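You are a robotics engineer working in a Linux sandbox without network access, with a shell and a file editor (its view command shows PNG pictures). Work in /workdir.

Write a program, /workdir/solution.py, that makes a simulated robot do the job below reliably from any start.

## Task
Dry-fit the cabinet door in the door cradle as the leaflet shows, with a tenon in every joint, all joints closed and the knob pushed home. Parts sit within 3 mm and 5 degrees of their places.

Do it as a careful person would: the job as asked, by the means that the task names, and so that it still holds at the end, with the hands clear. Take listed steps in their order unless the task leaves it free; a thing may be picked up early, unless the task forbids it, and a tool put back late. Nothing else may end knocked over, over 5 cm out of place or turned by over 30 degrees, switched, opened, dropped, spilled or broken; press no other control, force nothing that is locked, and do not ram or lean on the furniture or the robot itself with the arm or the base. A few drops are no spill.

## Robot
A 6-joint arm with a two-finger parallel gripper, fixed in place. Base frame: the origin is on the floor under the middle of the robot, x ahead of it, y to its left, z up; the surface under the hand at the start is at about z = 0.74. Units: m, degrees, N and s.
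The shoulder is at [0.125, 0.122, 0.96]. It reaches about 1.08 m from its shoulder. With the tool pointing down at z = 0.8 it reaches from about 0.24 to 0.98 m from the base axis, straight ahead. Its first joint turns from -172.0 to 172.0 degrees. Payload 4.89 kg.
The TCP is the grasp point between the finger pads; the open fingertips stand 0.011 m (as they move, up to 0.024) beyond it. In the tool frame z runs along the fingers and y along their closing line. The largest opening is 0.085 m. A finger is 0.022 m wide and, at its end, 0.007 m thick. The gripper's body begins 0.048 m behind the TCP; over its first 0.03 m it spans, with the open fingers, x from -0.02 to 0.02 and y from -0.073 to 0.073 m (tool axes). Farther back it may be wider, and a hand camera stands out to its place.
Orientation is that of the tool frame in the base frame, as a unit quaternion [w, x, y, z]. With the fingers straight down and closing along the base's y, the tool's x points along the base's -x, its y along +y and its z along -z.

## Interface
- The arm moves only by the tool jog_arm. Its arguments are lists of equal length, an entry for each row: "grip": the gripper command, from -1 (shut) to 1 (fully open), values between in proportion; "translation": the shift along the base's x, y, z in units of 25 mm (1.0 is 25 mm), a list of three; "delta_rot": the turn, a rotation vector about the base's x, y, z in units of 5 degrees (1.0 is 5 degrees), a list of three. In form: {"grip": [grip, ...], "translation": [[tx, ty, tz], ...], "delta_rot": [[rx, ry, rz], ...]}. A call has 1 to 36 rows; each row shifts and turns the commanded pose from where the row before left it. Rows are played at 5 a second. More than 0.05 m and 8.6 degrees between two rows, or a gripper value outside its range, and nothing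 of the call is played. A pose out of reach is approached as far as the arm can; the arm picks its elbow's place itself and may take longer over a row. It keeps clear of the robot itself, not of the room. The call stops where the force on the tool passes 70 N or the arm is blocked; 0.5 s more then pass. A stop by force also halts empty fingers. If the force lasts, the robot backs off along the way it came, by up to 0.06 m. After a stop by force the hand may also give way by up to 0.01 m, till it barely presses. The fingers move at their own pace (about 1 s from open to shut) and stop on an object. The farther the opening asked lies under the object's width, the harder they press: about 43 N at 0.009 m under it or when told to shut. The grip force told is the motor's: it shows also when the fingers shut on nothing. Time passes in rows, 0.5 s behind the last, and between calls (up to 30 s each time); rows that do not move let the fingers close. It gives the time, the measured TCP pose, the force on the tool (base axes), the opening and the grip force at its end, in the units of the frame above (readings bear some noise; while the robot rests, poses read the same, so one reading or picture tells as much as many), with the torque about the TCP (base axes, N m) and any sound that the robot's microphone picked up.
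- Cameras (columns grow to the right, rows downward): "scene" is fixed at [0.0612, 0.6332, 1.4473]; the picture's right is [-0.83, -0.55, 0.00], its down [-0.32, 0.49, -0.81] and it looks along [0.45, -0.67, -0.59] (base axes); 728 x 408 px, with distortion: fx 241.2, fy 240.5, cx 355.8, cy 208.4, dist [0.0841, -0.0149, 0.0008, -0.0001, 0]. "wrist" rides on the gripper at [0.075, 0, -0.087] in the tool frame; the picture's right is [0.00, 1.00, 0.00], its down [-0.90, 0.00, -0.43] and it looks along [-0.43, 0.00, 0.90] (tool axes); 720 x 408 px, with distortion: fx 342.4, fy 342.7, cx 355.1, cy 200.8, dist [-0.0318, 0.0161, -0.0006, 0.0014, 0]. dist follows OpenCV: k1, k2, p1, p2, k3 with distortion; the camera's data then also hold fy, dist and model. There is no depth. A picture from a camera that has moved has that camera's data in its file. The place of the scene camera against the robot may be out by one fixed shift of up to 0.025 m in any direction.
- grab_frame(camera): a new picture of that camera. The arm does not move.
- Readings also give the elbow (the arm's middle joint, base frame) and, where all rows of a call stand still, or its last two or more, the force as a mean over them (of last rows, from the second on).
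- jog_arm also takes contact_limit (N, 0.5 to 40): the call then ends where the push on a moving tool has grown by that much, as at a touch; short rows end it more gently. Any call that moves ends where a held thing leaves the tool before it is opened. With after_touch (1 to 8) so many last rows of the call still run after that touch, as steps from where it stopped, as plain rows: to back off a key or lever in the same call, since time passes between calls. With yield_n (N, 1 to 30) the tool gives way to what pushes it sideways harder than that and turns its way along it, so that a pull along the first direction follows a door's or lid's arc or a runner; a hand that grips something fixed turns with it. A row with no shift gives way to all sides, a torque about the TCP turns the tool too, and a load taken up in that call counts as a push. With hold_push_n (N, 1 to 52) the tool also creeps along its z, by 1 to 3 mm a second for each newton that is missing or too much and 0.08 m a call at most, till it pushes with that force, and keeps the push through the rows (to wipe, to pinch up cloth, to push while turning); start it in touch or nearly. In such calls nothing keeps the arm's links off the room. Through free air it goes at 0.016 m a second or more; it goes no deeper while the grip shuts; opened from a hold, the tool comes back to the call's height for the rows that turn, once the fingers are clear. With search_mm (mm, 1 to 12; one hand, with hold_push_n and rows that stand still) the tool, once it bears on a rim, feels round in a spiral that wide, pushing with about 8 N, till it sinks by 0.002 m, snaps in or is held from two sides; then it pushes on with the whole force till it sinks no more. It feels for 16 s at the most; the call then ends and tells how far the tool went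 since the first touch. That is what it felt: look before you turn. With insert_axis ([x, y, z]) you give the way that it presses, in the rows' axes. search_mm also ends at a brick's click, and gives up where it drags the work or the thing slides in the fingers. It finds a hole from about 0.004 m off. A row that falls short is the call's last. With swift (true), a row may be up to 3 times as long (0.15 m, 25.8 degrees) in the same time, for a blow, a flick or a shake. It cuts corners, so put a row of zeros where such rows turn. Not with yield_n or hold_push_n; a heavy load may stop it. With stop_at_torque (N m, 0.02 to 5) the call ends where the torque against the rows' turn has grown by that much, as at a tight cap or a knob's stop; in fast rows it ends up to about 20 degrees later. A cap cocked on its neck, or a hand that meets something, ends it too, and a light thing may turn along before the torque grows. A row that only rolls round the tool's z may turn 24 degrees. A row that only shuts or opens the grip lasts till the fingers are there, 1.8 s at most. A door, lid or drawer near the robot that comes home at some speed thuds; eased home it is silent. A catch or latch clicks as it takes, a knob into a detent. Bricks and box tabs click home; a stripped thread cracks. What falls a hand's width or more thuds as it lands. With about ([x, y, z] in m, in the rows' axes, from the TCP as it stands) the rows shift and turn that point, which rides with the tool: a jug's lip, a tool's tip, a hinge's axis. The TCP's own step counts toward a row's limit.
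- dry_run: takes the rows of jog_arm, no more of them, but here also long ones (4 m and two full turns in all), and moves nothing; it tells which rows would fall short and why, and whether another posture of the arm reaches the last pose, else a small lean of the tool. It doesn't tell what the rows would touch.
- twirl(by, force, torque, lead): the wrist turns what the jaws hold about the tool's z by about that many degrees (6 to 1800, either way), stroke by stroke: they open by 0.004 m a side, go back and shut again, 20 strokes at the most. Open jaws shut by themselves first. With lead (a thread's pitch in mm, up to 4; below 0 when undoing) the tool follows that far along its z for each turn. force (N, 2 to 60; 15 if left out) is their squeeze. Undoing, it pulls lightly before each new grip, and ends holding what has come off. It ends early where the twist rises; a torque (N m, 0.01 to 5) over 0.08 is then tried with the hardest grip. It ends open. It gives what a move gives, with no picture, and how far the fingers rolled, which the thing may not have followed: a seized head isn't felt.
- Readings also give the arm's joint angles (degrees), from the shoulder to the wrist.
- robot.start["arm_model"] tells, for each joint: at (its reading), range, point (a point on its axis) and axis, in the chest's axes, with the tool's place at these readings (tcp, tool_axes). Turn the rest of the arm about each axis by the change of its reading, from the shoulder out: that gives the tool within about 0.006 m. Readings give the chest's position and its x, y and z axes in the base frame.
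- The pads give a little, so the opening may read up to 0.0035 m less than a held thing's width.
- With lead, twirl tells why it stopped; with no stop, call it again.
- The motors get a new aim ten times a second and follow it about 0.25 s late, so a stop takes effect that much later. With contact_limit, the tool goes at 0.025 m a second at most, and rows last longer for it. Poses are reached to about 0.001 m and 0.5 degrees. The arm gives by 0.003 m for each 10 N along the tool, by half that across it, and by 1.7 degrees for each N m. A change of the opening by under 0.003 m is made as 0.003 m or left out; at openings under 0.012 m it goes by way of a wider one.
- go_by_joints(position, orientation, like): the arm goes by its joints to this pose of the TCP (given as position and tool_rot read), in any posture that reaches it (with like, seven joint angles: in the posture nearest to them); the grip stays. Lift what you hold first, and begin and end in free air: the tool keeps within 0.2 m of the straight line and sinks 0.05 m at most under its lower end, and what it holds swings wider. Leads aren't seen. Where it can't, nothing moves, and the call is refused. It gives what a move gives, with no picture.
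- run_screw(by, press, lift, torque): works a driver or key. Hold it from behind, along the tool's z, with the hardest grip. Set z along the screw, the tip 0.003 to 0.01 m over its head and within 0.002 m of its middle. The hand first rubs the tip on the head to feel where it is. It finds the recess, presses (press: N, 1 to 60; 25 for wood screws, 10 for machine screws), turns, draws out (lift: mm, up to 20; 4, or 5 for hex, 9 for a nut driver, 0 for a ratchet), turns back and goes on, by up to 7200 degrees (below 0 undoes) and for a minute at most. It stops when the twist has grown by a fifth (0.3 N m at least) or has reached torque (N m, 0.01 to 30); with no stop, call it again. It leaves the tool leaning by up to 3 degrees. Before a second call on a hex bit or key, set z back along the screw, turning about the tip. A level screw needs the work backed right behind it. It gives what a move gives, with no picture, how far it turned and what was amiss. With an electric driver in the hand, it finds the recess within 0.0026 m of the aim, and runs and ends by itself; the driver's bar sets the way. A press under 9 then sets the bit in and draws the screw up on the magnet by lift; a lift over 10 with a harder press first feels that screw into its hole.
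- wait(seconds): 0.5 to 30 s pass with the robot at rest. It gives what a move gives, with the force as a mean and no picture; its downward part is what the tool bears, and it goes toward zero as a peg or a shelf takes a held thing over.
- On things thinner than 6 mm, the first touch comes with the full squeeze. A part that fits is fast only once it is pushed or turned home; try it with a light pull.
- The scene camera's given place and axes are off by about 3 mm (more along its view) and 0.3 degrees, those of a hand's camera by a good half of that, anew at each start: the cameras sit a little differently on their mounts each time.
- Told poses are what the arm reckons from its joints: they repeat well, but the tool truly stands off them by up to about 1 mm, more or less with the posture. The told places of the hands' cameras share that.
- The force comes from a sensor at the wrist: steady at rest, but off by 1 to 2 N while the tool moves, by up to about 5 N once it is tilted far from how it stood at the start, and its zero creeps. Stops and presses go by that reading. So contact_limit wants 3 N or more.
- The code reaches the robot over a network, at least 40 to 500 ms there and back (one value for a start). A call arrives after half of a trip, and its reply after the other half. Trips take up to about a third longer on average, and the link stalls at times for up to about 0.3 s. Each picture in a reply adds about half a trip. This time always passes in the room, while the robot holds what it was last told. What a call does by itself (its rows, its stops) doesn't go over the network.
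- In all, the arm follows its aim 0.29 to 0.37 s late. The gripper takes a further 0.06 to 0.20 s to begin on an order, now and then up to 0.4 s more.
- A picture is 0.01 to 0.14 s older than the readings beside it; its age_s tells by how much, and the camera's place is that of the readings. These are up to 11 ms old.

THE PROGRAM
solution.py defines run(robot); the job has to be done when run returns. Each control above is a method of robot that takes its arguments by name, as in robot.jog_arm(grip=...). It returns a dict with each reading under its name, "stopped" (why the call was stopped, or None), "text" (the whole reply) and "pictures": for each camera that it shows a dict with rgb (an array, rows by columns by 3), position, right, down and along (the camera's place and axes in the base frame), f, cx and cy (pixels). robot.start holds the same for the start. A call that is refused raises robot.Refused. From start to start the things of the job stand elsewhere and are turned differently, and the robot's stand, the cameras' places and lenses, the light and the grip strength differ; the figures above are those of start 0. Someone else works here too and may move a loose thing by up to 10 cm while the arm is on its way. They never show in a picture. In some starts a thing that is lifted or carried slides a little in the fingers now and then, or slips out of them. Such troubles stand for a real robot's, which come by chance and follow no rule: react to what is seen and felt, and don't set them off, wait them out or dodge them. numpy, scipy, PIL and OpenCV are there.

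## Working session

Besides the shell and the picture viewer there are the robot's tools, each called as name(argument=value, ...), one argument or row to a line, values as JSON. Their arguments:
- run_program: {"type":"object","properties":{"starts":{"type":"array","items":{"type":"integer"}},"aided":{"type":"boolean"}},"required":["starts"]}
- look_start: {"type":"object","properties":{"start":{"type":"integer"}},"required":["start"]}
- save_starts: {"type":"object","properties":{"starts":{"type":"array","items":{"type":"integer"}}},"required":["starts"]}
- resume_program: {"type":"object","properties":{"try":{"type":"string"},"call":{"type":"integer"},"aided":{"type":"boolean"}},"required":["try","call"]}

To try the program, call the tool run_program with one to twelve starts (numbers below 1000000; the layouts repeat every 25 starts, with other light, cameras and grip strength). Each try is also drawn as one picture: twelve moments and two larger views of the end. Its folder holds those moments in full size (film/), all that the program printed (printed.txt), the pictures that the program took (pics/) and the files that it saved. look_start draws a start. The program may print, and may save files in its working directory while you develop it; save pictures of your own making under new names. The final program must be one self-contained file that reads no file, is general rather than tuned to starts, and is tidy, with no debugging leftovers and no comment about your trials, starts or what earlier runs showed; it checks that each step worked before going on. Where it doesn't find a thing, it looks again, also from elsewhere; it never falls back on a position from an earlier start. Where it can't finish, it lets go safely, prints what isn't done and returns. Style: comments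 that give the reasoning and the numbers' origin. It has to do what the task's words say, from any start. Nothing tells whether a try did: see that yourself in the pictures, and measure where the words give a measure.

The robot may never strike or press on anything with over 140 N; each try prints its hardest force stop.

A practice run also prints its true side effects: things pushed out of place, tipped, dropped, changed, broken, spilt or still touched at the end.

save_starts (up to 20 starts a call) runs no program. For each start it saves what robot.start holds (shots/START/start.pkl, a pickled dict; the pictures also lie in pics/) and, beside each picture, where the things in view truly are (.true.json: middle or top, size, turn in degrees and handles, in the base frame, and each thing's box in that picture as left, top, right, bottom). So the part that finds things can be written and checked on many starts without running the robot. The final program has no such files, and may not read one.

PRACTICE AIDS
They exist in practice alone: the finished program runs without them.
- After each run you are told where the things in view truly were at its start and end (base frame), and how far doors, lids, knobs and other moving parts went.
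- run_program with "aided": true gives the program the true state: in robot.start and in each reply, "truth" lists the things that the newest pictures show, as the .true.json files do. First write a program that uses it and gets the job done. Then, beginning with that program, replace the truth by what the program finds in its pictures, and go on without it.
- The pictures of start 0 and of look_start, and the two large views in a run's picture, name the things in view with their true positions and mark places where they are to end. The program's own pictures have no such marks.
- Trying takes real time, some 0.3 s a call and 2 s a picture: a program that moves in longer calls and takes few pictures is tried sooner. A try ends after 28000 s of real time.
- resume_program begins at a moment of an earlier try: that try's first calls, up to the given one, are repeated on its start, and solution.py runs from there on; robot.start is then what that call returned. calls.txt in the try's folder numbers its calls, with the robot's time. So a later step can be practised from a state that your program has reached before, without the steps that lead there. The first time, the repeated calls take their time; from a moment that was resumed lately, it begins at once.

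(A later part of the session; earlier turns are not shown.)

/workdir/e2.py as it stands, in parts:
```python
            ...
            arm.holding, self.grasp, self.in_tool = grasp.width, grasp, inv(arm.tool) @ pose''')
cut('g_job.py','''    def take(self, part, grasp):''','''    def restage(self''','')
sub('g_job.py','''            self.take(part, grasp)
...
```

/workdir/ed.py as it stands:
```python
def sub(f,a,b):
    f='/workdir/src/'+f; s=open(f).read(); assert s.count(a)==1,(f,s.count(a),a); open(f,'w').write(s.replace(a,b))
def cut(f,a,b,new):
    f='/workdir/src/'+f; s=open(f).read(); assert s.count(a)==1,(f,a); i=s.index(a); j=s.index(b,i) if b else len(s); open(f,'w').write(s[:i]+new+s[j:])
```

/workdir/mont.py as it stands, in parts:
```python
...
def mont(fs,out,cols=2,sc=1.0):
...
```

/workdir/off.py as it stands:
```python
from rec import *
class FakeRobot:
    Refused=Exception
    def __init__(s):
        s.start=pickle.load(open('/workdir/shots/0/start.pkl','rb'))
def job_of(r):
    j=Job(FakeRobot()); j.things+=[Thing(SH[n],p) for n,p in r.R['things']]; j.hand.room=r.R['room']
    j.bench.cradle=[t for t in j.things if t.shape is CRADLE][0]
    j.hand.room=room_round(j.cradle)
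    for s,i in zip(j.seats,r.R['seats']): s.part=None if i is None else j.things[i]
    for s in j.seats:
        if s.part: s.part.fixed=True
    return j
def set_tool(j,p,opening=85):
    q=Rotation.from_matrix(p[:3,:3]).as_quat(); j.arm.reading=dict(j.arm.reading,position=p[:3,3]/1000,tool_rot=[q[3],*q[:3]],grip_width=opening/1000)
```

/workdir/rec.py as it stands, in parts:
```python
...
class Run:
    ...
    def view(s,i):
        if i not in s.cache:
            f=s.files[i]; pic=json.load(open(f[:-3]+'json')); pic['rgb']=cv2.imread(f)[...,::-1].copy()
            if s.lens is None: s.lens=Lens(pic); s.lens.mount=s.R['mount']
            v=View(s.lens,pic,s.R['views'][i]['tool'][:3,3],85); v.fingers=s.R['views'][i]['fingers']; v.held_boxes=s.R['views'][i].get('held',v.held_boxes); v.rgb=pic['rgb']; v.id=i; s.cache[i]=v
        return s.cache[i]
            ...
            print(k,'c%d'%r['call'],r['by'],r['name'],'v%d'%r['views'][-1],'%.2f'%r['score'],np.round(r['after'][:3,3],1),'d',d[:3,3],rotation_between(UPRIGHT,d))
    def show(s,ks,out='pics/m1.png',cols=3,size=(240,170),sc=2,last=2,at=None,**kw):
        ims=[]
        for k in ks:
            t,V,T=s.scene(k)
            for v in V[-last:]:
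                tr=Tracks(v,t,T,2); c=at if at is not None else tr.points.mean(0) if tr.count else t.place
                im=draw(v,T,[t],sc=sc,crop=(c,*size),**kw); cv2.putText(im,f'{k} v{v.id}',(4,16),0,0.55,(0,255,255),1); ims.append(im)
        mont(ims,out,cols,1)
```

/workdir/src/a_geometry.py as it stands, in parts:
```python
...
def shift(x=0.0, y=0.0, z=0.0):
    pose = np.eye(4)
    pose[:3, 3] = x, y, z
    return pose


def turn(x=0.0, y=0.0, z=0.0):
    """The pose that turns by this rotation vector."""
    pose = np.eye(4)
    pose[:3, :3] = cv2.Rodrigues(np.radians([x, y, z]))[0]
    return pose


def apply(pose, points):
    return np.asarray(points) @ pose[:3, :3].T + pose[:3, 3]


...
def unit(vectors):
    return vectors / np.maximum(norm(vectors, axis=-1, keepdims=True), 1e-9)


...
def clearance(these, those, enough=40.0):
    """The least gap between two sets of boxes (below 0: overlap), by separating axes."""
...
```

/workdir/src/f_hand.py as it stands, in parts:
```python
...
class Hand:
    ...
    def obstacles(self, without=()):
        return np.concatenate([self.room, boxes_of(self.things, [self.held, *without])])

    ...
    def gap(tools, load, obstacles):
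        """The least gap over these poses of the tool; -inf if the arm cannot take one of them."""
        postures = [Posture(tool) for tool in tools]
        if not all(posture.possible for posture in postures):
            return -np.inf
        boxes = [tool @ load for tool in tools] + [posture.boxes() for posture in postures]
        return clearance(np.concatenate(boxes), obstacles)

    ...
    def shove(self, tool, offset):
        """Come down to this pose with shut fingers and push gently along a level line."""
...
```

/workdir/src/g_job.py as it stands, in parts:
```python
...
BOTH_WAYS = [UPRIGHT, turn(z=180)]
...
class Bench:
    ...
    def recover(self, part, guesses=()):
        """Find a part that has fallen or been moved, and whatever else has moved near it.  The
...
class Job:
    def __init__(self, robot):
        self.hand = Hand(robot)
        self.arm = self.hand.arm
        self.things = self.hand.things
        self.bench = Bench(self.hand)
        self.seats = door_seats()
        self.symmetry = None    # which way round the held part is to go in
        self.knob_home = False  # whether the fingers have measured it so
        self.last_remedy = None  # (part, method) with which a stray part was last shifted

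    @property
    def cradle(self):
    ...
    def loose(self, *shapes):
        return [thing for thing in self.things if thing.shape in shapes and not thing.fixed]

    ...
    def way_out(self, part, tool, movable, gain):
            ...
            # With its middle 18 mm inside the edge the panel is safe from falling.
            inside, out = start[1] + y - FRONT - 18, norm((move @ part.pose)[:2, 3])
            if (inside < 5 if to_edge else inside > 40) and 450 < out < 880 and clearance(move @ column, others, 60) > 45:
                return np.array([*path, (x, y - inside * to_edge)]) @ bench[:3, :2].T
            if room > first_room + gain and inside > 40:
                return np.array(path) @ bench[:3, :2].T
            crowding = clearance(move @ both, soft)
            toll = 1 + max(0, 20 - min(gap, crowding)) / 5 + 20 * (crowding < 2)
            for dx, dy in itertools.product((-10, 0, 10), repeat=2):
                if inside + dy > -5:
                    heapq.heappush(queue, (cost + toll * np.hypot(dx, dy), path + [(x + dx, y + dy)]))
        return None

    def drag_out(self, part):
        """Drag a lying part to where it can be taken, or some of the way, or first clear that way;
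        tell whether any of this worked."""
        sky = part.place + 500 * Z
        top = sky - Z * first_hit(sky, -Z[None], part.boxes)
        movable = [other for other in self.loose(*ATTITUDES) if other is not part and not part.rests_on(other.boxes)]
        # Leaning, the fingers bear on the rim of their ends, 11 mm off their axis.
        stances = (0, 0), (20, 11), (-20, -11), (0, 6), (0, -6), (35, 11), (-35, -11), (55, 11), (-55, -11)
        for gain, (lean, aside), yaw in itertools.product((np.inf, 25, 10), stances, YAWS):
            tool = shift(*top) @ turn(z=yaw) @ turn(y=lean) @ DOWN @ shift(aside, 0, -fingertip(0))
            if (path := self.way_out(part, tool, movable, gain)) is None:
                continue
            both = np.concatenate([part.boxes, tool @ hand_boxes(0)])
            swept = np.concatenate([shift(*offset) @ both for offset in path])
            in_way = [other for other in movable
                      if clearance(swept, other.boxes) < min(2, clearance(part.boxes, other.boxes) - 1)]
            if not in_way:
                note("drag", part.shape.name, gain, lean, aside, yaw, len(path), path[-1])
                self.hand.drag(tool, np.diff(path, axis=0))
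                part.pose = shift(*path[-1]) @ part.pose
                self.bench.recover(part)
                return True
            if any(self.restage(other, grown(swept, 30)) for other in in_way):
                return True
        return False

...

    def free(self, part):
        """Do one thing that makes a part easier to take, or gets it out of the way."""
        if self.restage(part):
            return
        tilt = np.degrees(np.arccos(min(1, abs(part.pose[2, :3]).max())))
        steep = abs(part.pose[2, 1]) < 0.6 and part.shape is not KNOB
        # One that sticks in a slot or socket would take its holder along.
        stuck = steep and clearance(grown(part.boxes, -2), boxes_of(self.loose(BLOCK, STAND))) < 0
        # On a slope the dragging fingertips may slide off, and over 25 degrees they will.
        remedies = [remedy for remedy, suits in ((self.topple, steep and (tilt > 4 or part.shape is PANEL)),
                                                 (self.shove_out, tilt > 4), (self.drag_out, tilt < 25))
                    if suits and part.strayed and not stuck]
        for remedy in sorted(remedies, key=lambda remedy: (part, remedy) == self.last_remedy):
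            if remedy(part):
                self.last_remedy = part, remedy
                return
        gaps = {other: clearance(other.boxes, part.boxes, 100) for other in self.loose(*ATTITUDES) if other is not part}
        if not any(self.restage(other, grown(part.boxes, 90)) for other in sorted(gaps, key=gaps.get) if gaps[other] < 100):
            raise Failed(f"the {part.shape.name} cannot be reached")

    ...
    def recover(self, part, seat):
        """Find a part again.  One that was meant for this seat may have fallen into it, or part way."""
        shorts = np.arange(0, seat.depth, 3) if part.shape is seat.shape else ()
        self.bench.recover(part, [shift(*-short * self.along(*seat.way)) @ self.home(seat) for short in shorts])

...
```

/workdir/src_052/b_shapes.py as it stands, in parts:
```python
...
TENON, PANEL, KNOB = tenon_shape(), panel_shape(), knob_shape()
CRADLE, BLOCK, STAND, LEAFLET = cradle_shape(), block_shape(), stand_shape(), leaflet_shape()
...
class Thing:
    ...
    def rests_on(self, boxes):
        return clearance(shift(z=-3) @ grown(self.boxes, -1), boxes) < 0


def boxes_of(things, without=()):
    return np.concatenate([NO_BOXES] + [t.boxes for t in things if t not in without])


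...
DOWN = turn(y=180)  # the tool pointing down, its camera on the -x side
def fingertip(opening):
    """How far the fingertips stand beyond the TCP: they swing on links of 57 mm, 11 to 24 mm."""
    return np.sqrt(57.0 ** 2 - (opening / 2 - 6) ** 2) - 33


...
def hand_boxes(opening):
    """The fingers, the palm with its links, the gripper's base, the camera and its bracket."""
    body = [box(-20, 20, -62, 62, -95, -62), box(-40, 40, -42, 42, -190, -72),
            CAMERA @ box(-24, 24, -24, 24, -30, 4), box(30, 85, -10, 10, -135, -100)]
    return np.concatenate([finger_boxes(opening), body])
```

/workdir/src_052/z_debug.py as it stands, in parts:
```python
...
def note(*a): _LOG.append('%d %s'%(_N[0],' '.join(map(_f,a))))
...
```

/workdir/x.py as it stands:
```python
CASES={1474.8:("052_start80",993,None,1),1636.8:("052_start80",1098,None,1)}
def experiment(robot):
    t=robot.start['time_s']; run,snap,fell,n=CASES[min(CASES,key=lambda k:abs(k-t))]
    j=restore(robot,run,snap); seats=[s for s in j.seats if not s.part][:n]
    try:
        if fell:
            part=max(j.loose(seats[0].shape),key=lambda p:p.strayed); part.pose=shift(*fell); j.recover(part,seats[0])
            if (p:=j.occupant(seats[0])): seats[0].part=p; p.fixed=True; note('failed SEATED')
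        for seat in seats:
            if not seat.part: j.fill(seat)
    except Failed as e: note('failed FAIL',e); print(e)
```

View /workdir/runs/055_start103/film.png

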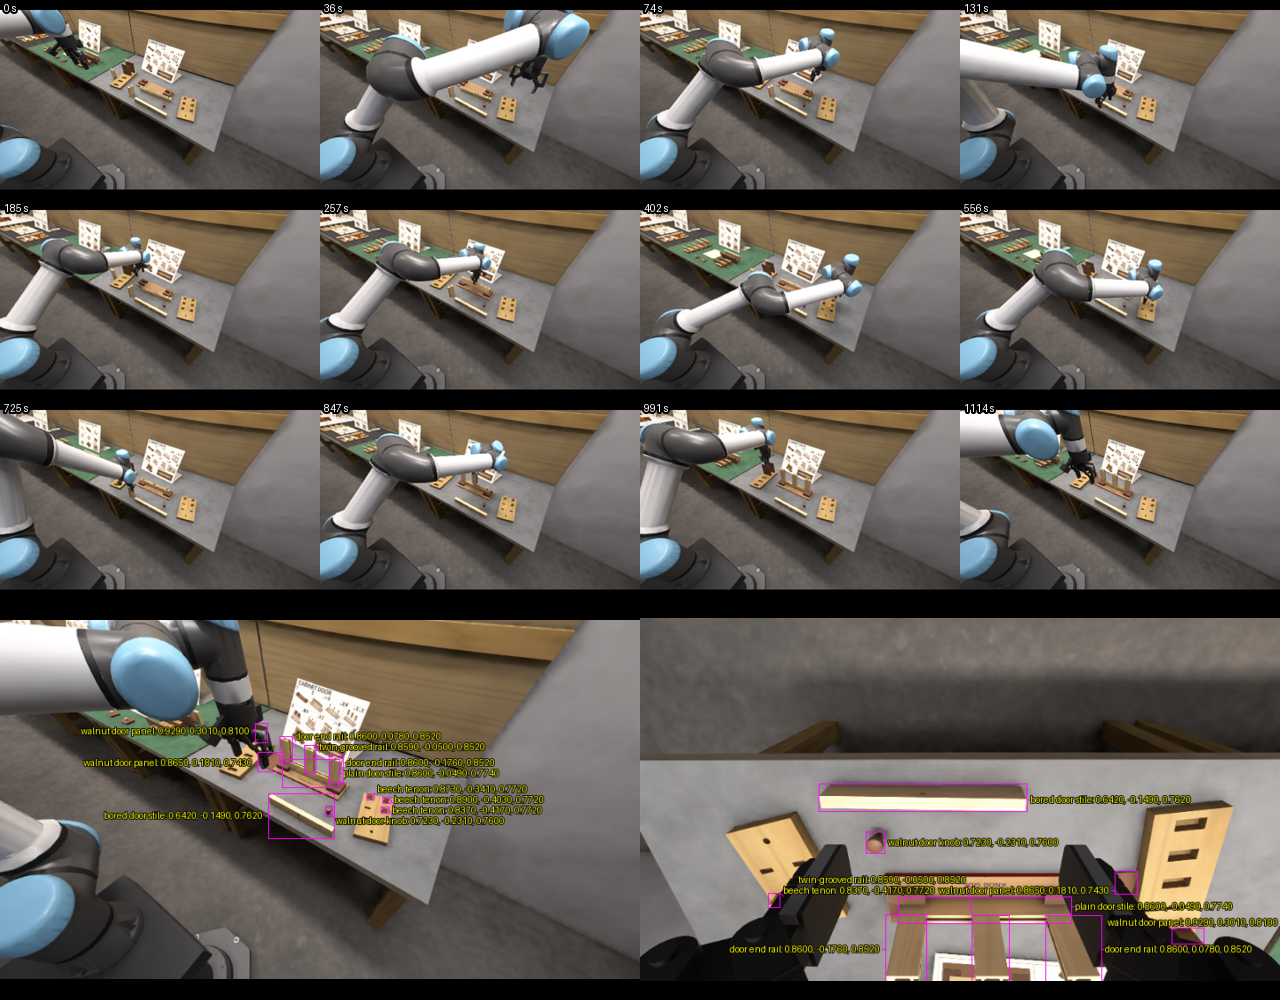

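```bash
cd /workdir && cat fr.py; cat > t10.py <<'E'
from rec import *
ims=[]
for run,calls in (('055_start103',[681]),('055_start105',[576,624]),('055_start102',[842,928,1017])):
    r=Run(run)
    for c in calls:
        vs=[i for i,v in enumerate(r.R['views']) if v['call']<=c][-4:-3]
        for i in vs:
            V=r.view(i); im=(255*(V.rgb[...,::-1]/255.)**0.75).astype(np.uint8); cv2.putText(im,f'{run} {c}',(4,16),0,0.55,(0,255,255),1); ims.append(im)
            print(run,c,[(t['name'][-5:],t['centre'],t['yaw'],t['tilt']) for t in r.R['truth'][i] if 'panel' in t['name'] or 'stand' in t['name']])
mont(ims,'pics/m1.png',2,1)
E
python3 t10.py
```

```text
from off import *
import sys
def job_at(r,call):
    S=[s for s in r.R['snaps'] if s['call']==call][0]; R=r.R; r.R=dict(R,**S); j=job_of(r); r.R=R
    for t,f in zip(j.things,S.get('strayed',[])): t.strayed=f
    return j
def mock(j):
    j.hand.take=lambda p,g: (print(' take',p.shape.name,p.place),setattr(j,'_p',p))
    j.hand.put_down=lambda g: (print(' put',g[:3,3]),setattr(j._p,'pose',g))
    j.hand.drag=lambda t,p: print(' drag',t[:3,3],t[:3,2],len(p),p.sum(0))
    j.hand.shove=lambda t,o: print(' shove',t[:3,3],o)
    j.bench.recover=lambda p: (_ for _ in ()).throw(StopIteration())
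if __name__=='__main__':
  for a in sys.argv[1:]:
    name,call=a.split(':'); j=job_at(Run(name),int(call)); mock(j)
    for part in [t for t in j.things if t.strayed and t.shape is PANEL]:
        print(a,part.place,part.pose[2,:3])
        for k in range(5):
            t=time.time()
            try: j.free(part)
            except Failed as e: print(e); break
            except Exception as e:
                if 'StopIteration' in repr(e): break
                raise
            finally: print('  t',time.time()-t)
055_start103 681 [('panel', [0.865, 0.181, 0.743], -87.0, 90), ('panel', [0.929, 0.301, 0.81], -83.0, 0), ('stand', [0.809, 0.287, 0.752], -83.0, 0)]
055_start105 576 [('panel', [0.776, 0.18, 0.767], -99.0, 90), ('panel', [0.954, 0.165, 0.81], -99.0, 0), ('stand', [0.836, 0.184, 0.752], -99.0, 0)]
055_start105 624 [('panel', [0.777, 0.196, 0.767], -100.0, 90), ('panel', [0.954, 0.165, 0.81], -100.0, 0), ('stand', [0.836, 0.185, 0.752], -100.0, 0)]
055_start102 842 [('panel', [0.86, 0.015, 0.851], 90.0, 0), ('panel', [0.804, 0.246, 0.767], -91.0, 90), ('stand', [0.8, 0.25, 0.752], -90.0, 0)]
055_start102 928 [('panel', [0.86, 0.015, 0.851], 90.0, 0), ('panel', [0.72, 0.161, 0.758], -90.0, 90), ('stand', [0.8, 0.25, 0.752], -90.0, 0)]
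055_start102 1017 [('panel', [0.86, 0.015, 0.851], 90.0, 0), ('panel', [0.721, 0.156, 0.757], -90.0, 90), ('stand', [0.8, 0.25, 0.752], -90.0, 0)]
```

View /workdir/pics/m1.png

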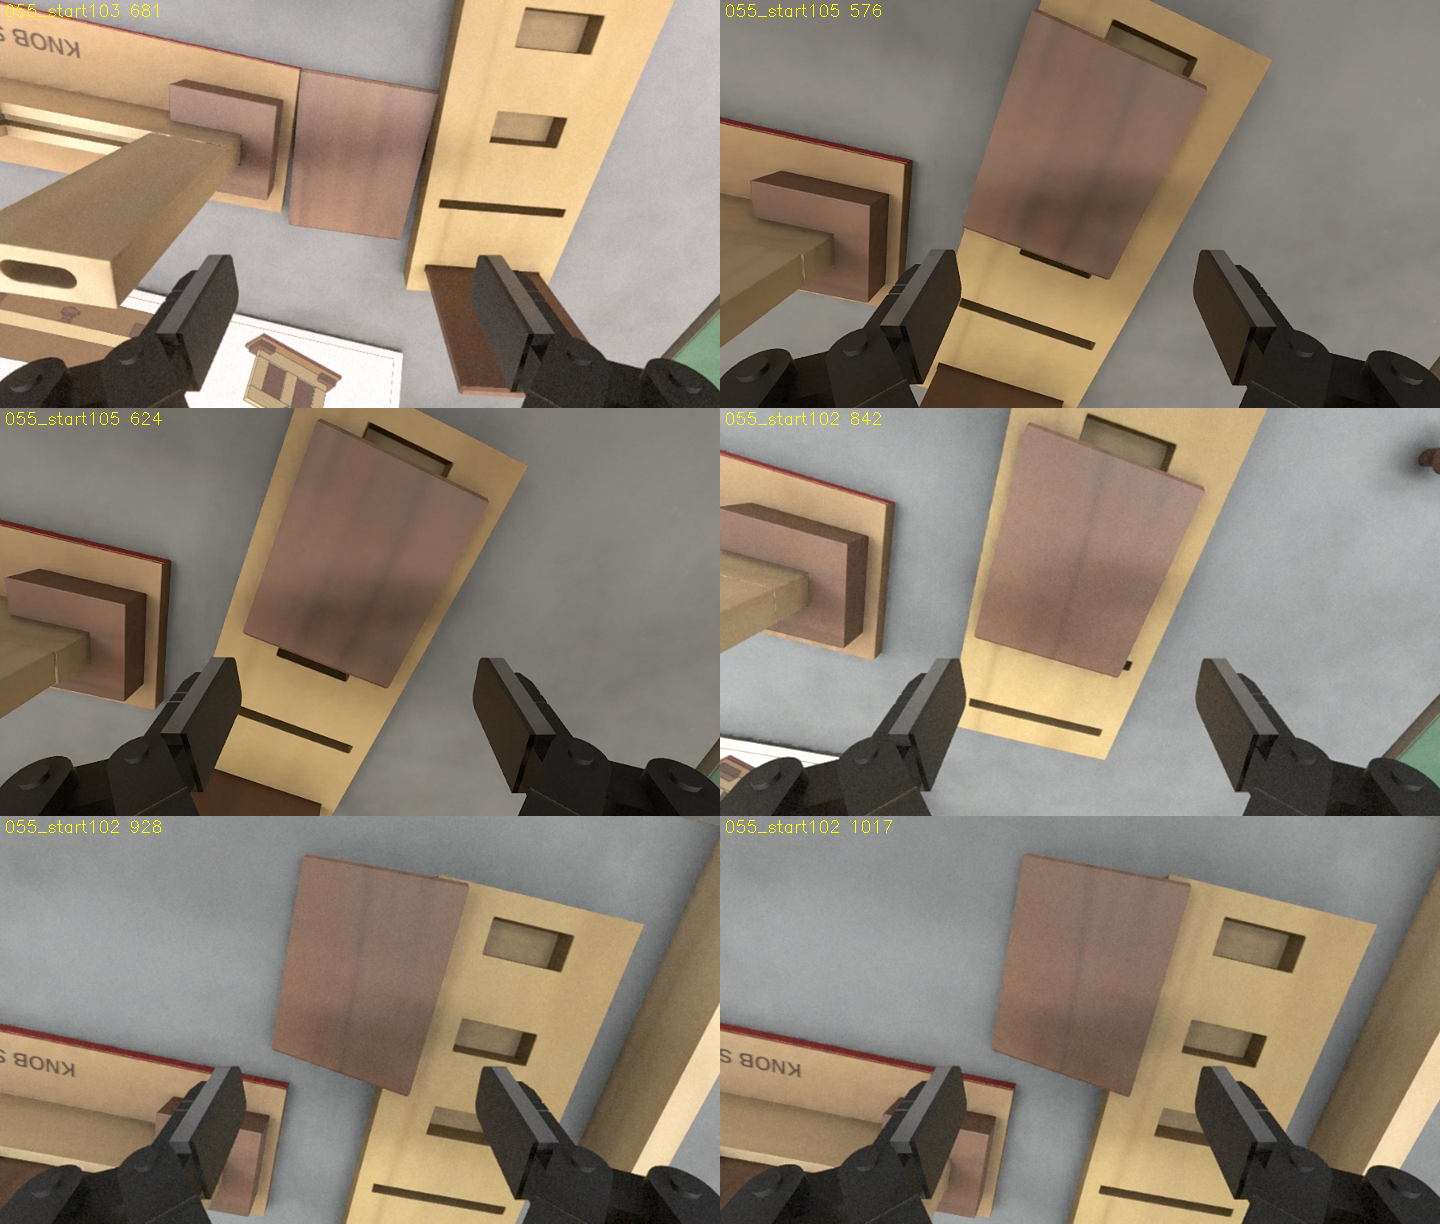

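```bash
cd /workdir && cat > e3.py <<'E'
from ed import *
sub('g_job.py','''        self.last_remedy = None  # (part, method) with which a stray part was last shifted
''','''        self.last_remedy = None  # (part, method) with which a stray part was last shifted
        self.snags = []          # (place, direction) where a dragged part stayed behind
''')
sub('g_job.py','''            for dx, dy in itertools.product((-10, 0, 10), repeat=2):
                if inside + dy > -5:
                    heapq.heappush(queue, (cost + toll * np.hypot(dx, dy), path + [(x + dx, y + dy)]))
''','''            snags = [way @ bench[:3, :2] for place, way in self.snags if norm(apply(move, part.place) - place) < 60]
            for dx, dy in itertools.product((-10, 0, 10), repeat=2):
                if inside + dy > -5:
                    length = np.hypot(dx, dy) * (1 + 50 * sum(way @ (dx, dy) > 5 for way in snags))
                    heapq.heappush(queue, (cost + toll * length, path + [(x + dx, y + dy)]))
''')
sub('g_job.py','''                part.pose = shift(*path[-1]) @ part.pose
                self.bench.recover(part)
''','''                places, part.pose = part.place + path, shift(*path[-1]) @ part.pose
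                self.bench.recover(part)
                if len(ahead := places[norm(places - part.place, axis=1).argmin():]) > 4:
                    self.snags.append((part.place, unit(ahead[3] - ahead[0])))
''')
sub('g_job.py','''    def free(self, part):''','''    def make_room(self, part):
        """Push the stand 25 mm away from a part that it hems in, with the fingertips in its middle
        pocket; tell whether that could be done.  Once is all, as it must stay within 50 mm."""
        hand, stands = self.hand, self.loose(STAND)
        for stand, way, lean in itertools.product(stands, BOTH_WAYS, (0, 10, -10)):
            if stand.strayed or clearance(stand.boxes, part.boxes) > 20:
                continue
            away = stand.pose[:3, 0] * np.sign((stand.place - part.place) @ stand.pose[:3, 0])
            tool = stand.pose @ shift(z=5) @ turn(x=lean) @ way @ DOWN @ shift(z=-fingertip(0))
            push = (13 + 25) * away  # the fingertips have 13 mm of play there
            riders = [other for other in self.loose(PANEL) if other is not part and other.rests_on(stand.boxes)]
            if (hand.gap([shift(z=60) @ tool, tool, shift(*push) @ tool], hand_boxes(0), hand.obstacles([stand])) > 2
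                    and clearance(shift(*25 * away) @ stand.boxes, boxes_of(self.things, [stand, part, *riders])) > 3):
                note("drag", "room", lean, push)
                hand.shove(tool, push)
                stand.strayed = True
                for thing in (stand, *riders):
                    thing.pose = shift(*25 * away) @ thing.pose
                self.bench.recover(part)
                return True
        return False

    def free(self, part):''')
sub('g_job.py','''                                                 (self.shove_out, tilt > 4), (self.drag_out, tilt < 25))''','''                                                 (self.shove_out, tilt > 4), (self.drag_out, tilt < 25),
                                                 (self.make_room, True))''')
E
python3 e3.py; grep -n "def free" -A24 src/g_job.py; cat off.py
```

```text
593:    def free(self, part):
594-        """Do one thing that makes a part easier to take, or gets it out of the way."""
595-        if self.restage(part):
596-            return
597-        tilt = np.degrees(np.arccos(min(1, abs(part.pose[2, :3]).max())))
598-        steep = abs(part.pose[2, 1]) < 0.6 and part.shape is not KNOB
599-        # One that sticks in a slot or socket would take its holder along.
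600-        stuck = steep and clearance(grown(part.boxes, -2), boxes_of(self.loose(BLOCK, STAND))) < 0
601-        # On a slope the dragging fingertips may slide off, and over 25 degrees they will.
602-        remedies = [remedy for remedy, suits in ((self.topple, steep and (tilt > 4 or part.shape is PANEL)),
603-                                                 (self.shove_out, tilt > 4), (self.drag_out, tilt < 25),
604-                                                 (self.make_room, True))
605-                    if suits and part.strayed and not stuck]
606-        for remedy in sorted(remedies, key=lambda remedy: (part, remedy) == self.last_remedy):
607-            if remedy(part):
608-                self.last_remedy = part, remedy
609-                return
610-        gaps = {other: clearance(other.boxes, part.boxes, 100) for other in self.loose(*ATTITUDES) if other is not part}
611-        if not any(self.restage(other, grown(part.boxes, 90)) for other in sorted(gaps, key=gaps.get) if gaps[other] < 100):
612-            raise Failed(f"the {part.shape.name} cannot be reached")
613-
614-    def fetch(self, seat):
615-        """Take a part for this seat: one that has strayed, or else the easiest.  Where a part first
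616-        had to be set down elsewhere, do only that; tell whether one is in the hand."""
617-        hand, home = self.hand, self.cradle.pose @ seat.pose
from rec import *
class FakeRobot:
    Refused=Exception
    def __init__(s):
        s.start=pickle.load(open('/workdir/shots/0/start.pkl','rb'))
def job_of(r):
    j=Job(FakeRobot()); j.things+=[Thing(SH[n],p) for n,p in r.R['things']]; j.hand.room=r.R['room']
    j.bench.cradle=[t for t in j.things if t.shape is CRADLE][0]
    j.hand.room=room_round(j.cradle)
    for s,i in zip(j.seats,r.R['seats']): s.part=None if i is None else j.things[i]
    for s in j.seats:
        if s.part: s.part.fixed=True
    return j
def set_tool(j,p,opening=85):
    q=Rotation.from_matrix(p[:3,:3]).as_quat(); j.arm.reading=dict(j.arm.reading,position=p[:3,3]/1000,tool_rot=[q[3],*q[:3]],grip_width=opening/1000)
```

```bash
cd /workdir; ls; wc -l src/*; cat build.sh; cat res.sh; cat x0.py
```

```text
P0.pkl
__pycache__
build.sh
cal.py
cmp.py
cov.py
cov.sh
cov_a.txt
cov_b.txt
cov_p.txt
cov_r.txt
dbg.py
dev.py
e1.py
e2.py
e3.py
ed.py
fr.py
g1.py
g2.py
g3.py
g4.py
geo.py
gym.py
holds.pkl
hv.py
inj.py
inj2.py
k1.py
k2.py
k3.py
k4.py
k5.py
k6.py
k7.py
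kh.py
knob.py
lay.py
lib0.py
lib1.py
logs.py
main.py
mont.py
moved.py
moved2.py
off.py
panel_rows.pkl
pg.py
pics
rec.py
res.sh
runs
shots
sl.py
sl2.py
solution.py
src
src_052
start0
summ.py
sv.py
t1.py
t10.py
t2.py
t3.py
t4.py
t5.py
t6.py
t7.py
t8.py
t9.py
x.py
x0.py
   135 src/a_geometry.py
   246 src/b_shapes.py
   301 src/c_vision.py
   261 src/d_search.py
   149 src/e_arm.py
   469 src/f_hand.py
   888 src/g_job.py
    89 src/z_debug.py
  2538 total
#!/bin/bash
cd /workdir
if [ "$1" = final ]; then cat src/[a-y]_*.py | grep -v '^ *note(' > solution.py; else cat src/[a-z]_*.py $1 > solution.py; fi
python3 -m py_compile solution.py
# ./res.sh RUN call nseats
cat > x.py <<F
def experiment(robot):
    j=restore(robot,"$1",$2)
    try:
        for seat in [s for s in j.seats if not s.part][:$3]: j.fill(seat)
    except Failed as e: note('failed FAIL',e); print(e)
F
./build.sh x.py
CASES={}
def experiment(robot):
    t=robot.start['time_s']; run,snap,fell,n=CASES[min(CASES,key=lambda k:abs(k-t))]
    j=restore(robot,run,snap); seats=[s for s in j.seats if not s.part][:n]
    try:
        if fell:
            part=max(j.loose(seats[0].shape),key=lambda p:p.strayed); part.pose=shift(*fell); j.recover(part,seats[0])
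            if (p:=j.occupant(seats[0])): seats[0].part=p; p.fixed=True; note('failed SEATED')
        for seat in seats:
            if not seat.part: j.fill(seat)
    except Failed as e: note('failed FAIL',e); print(e)
```

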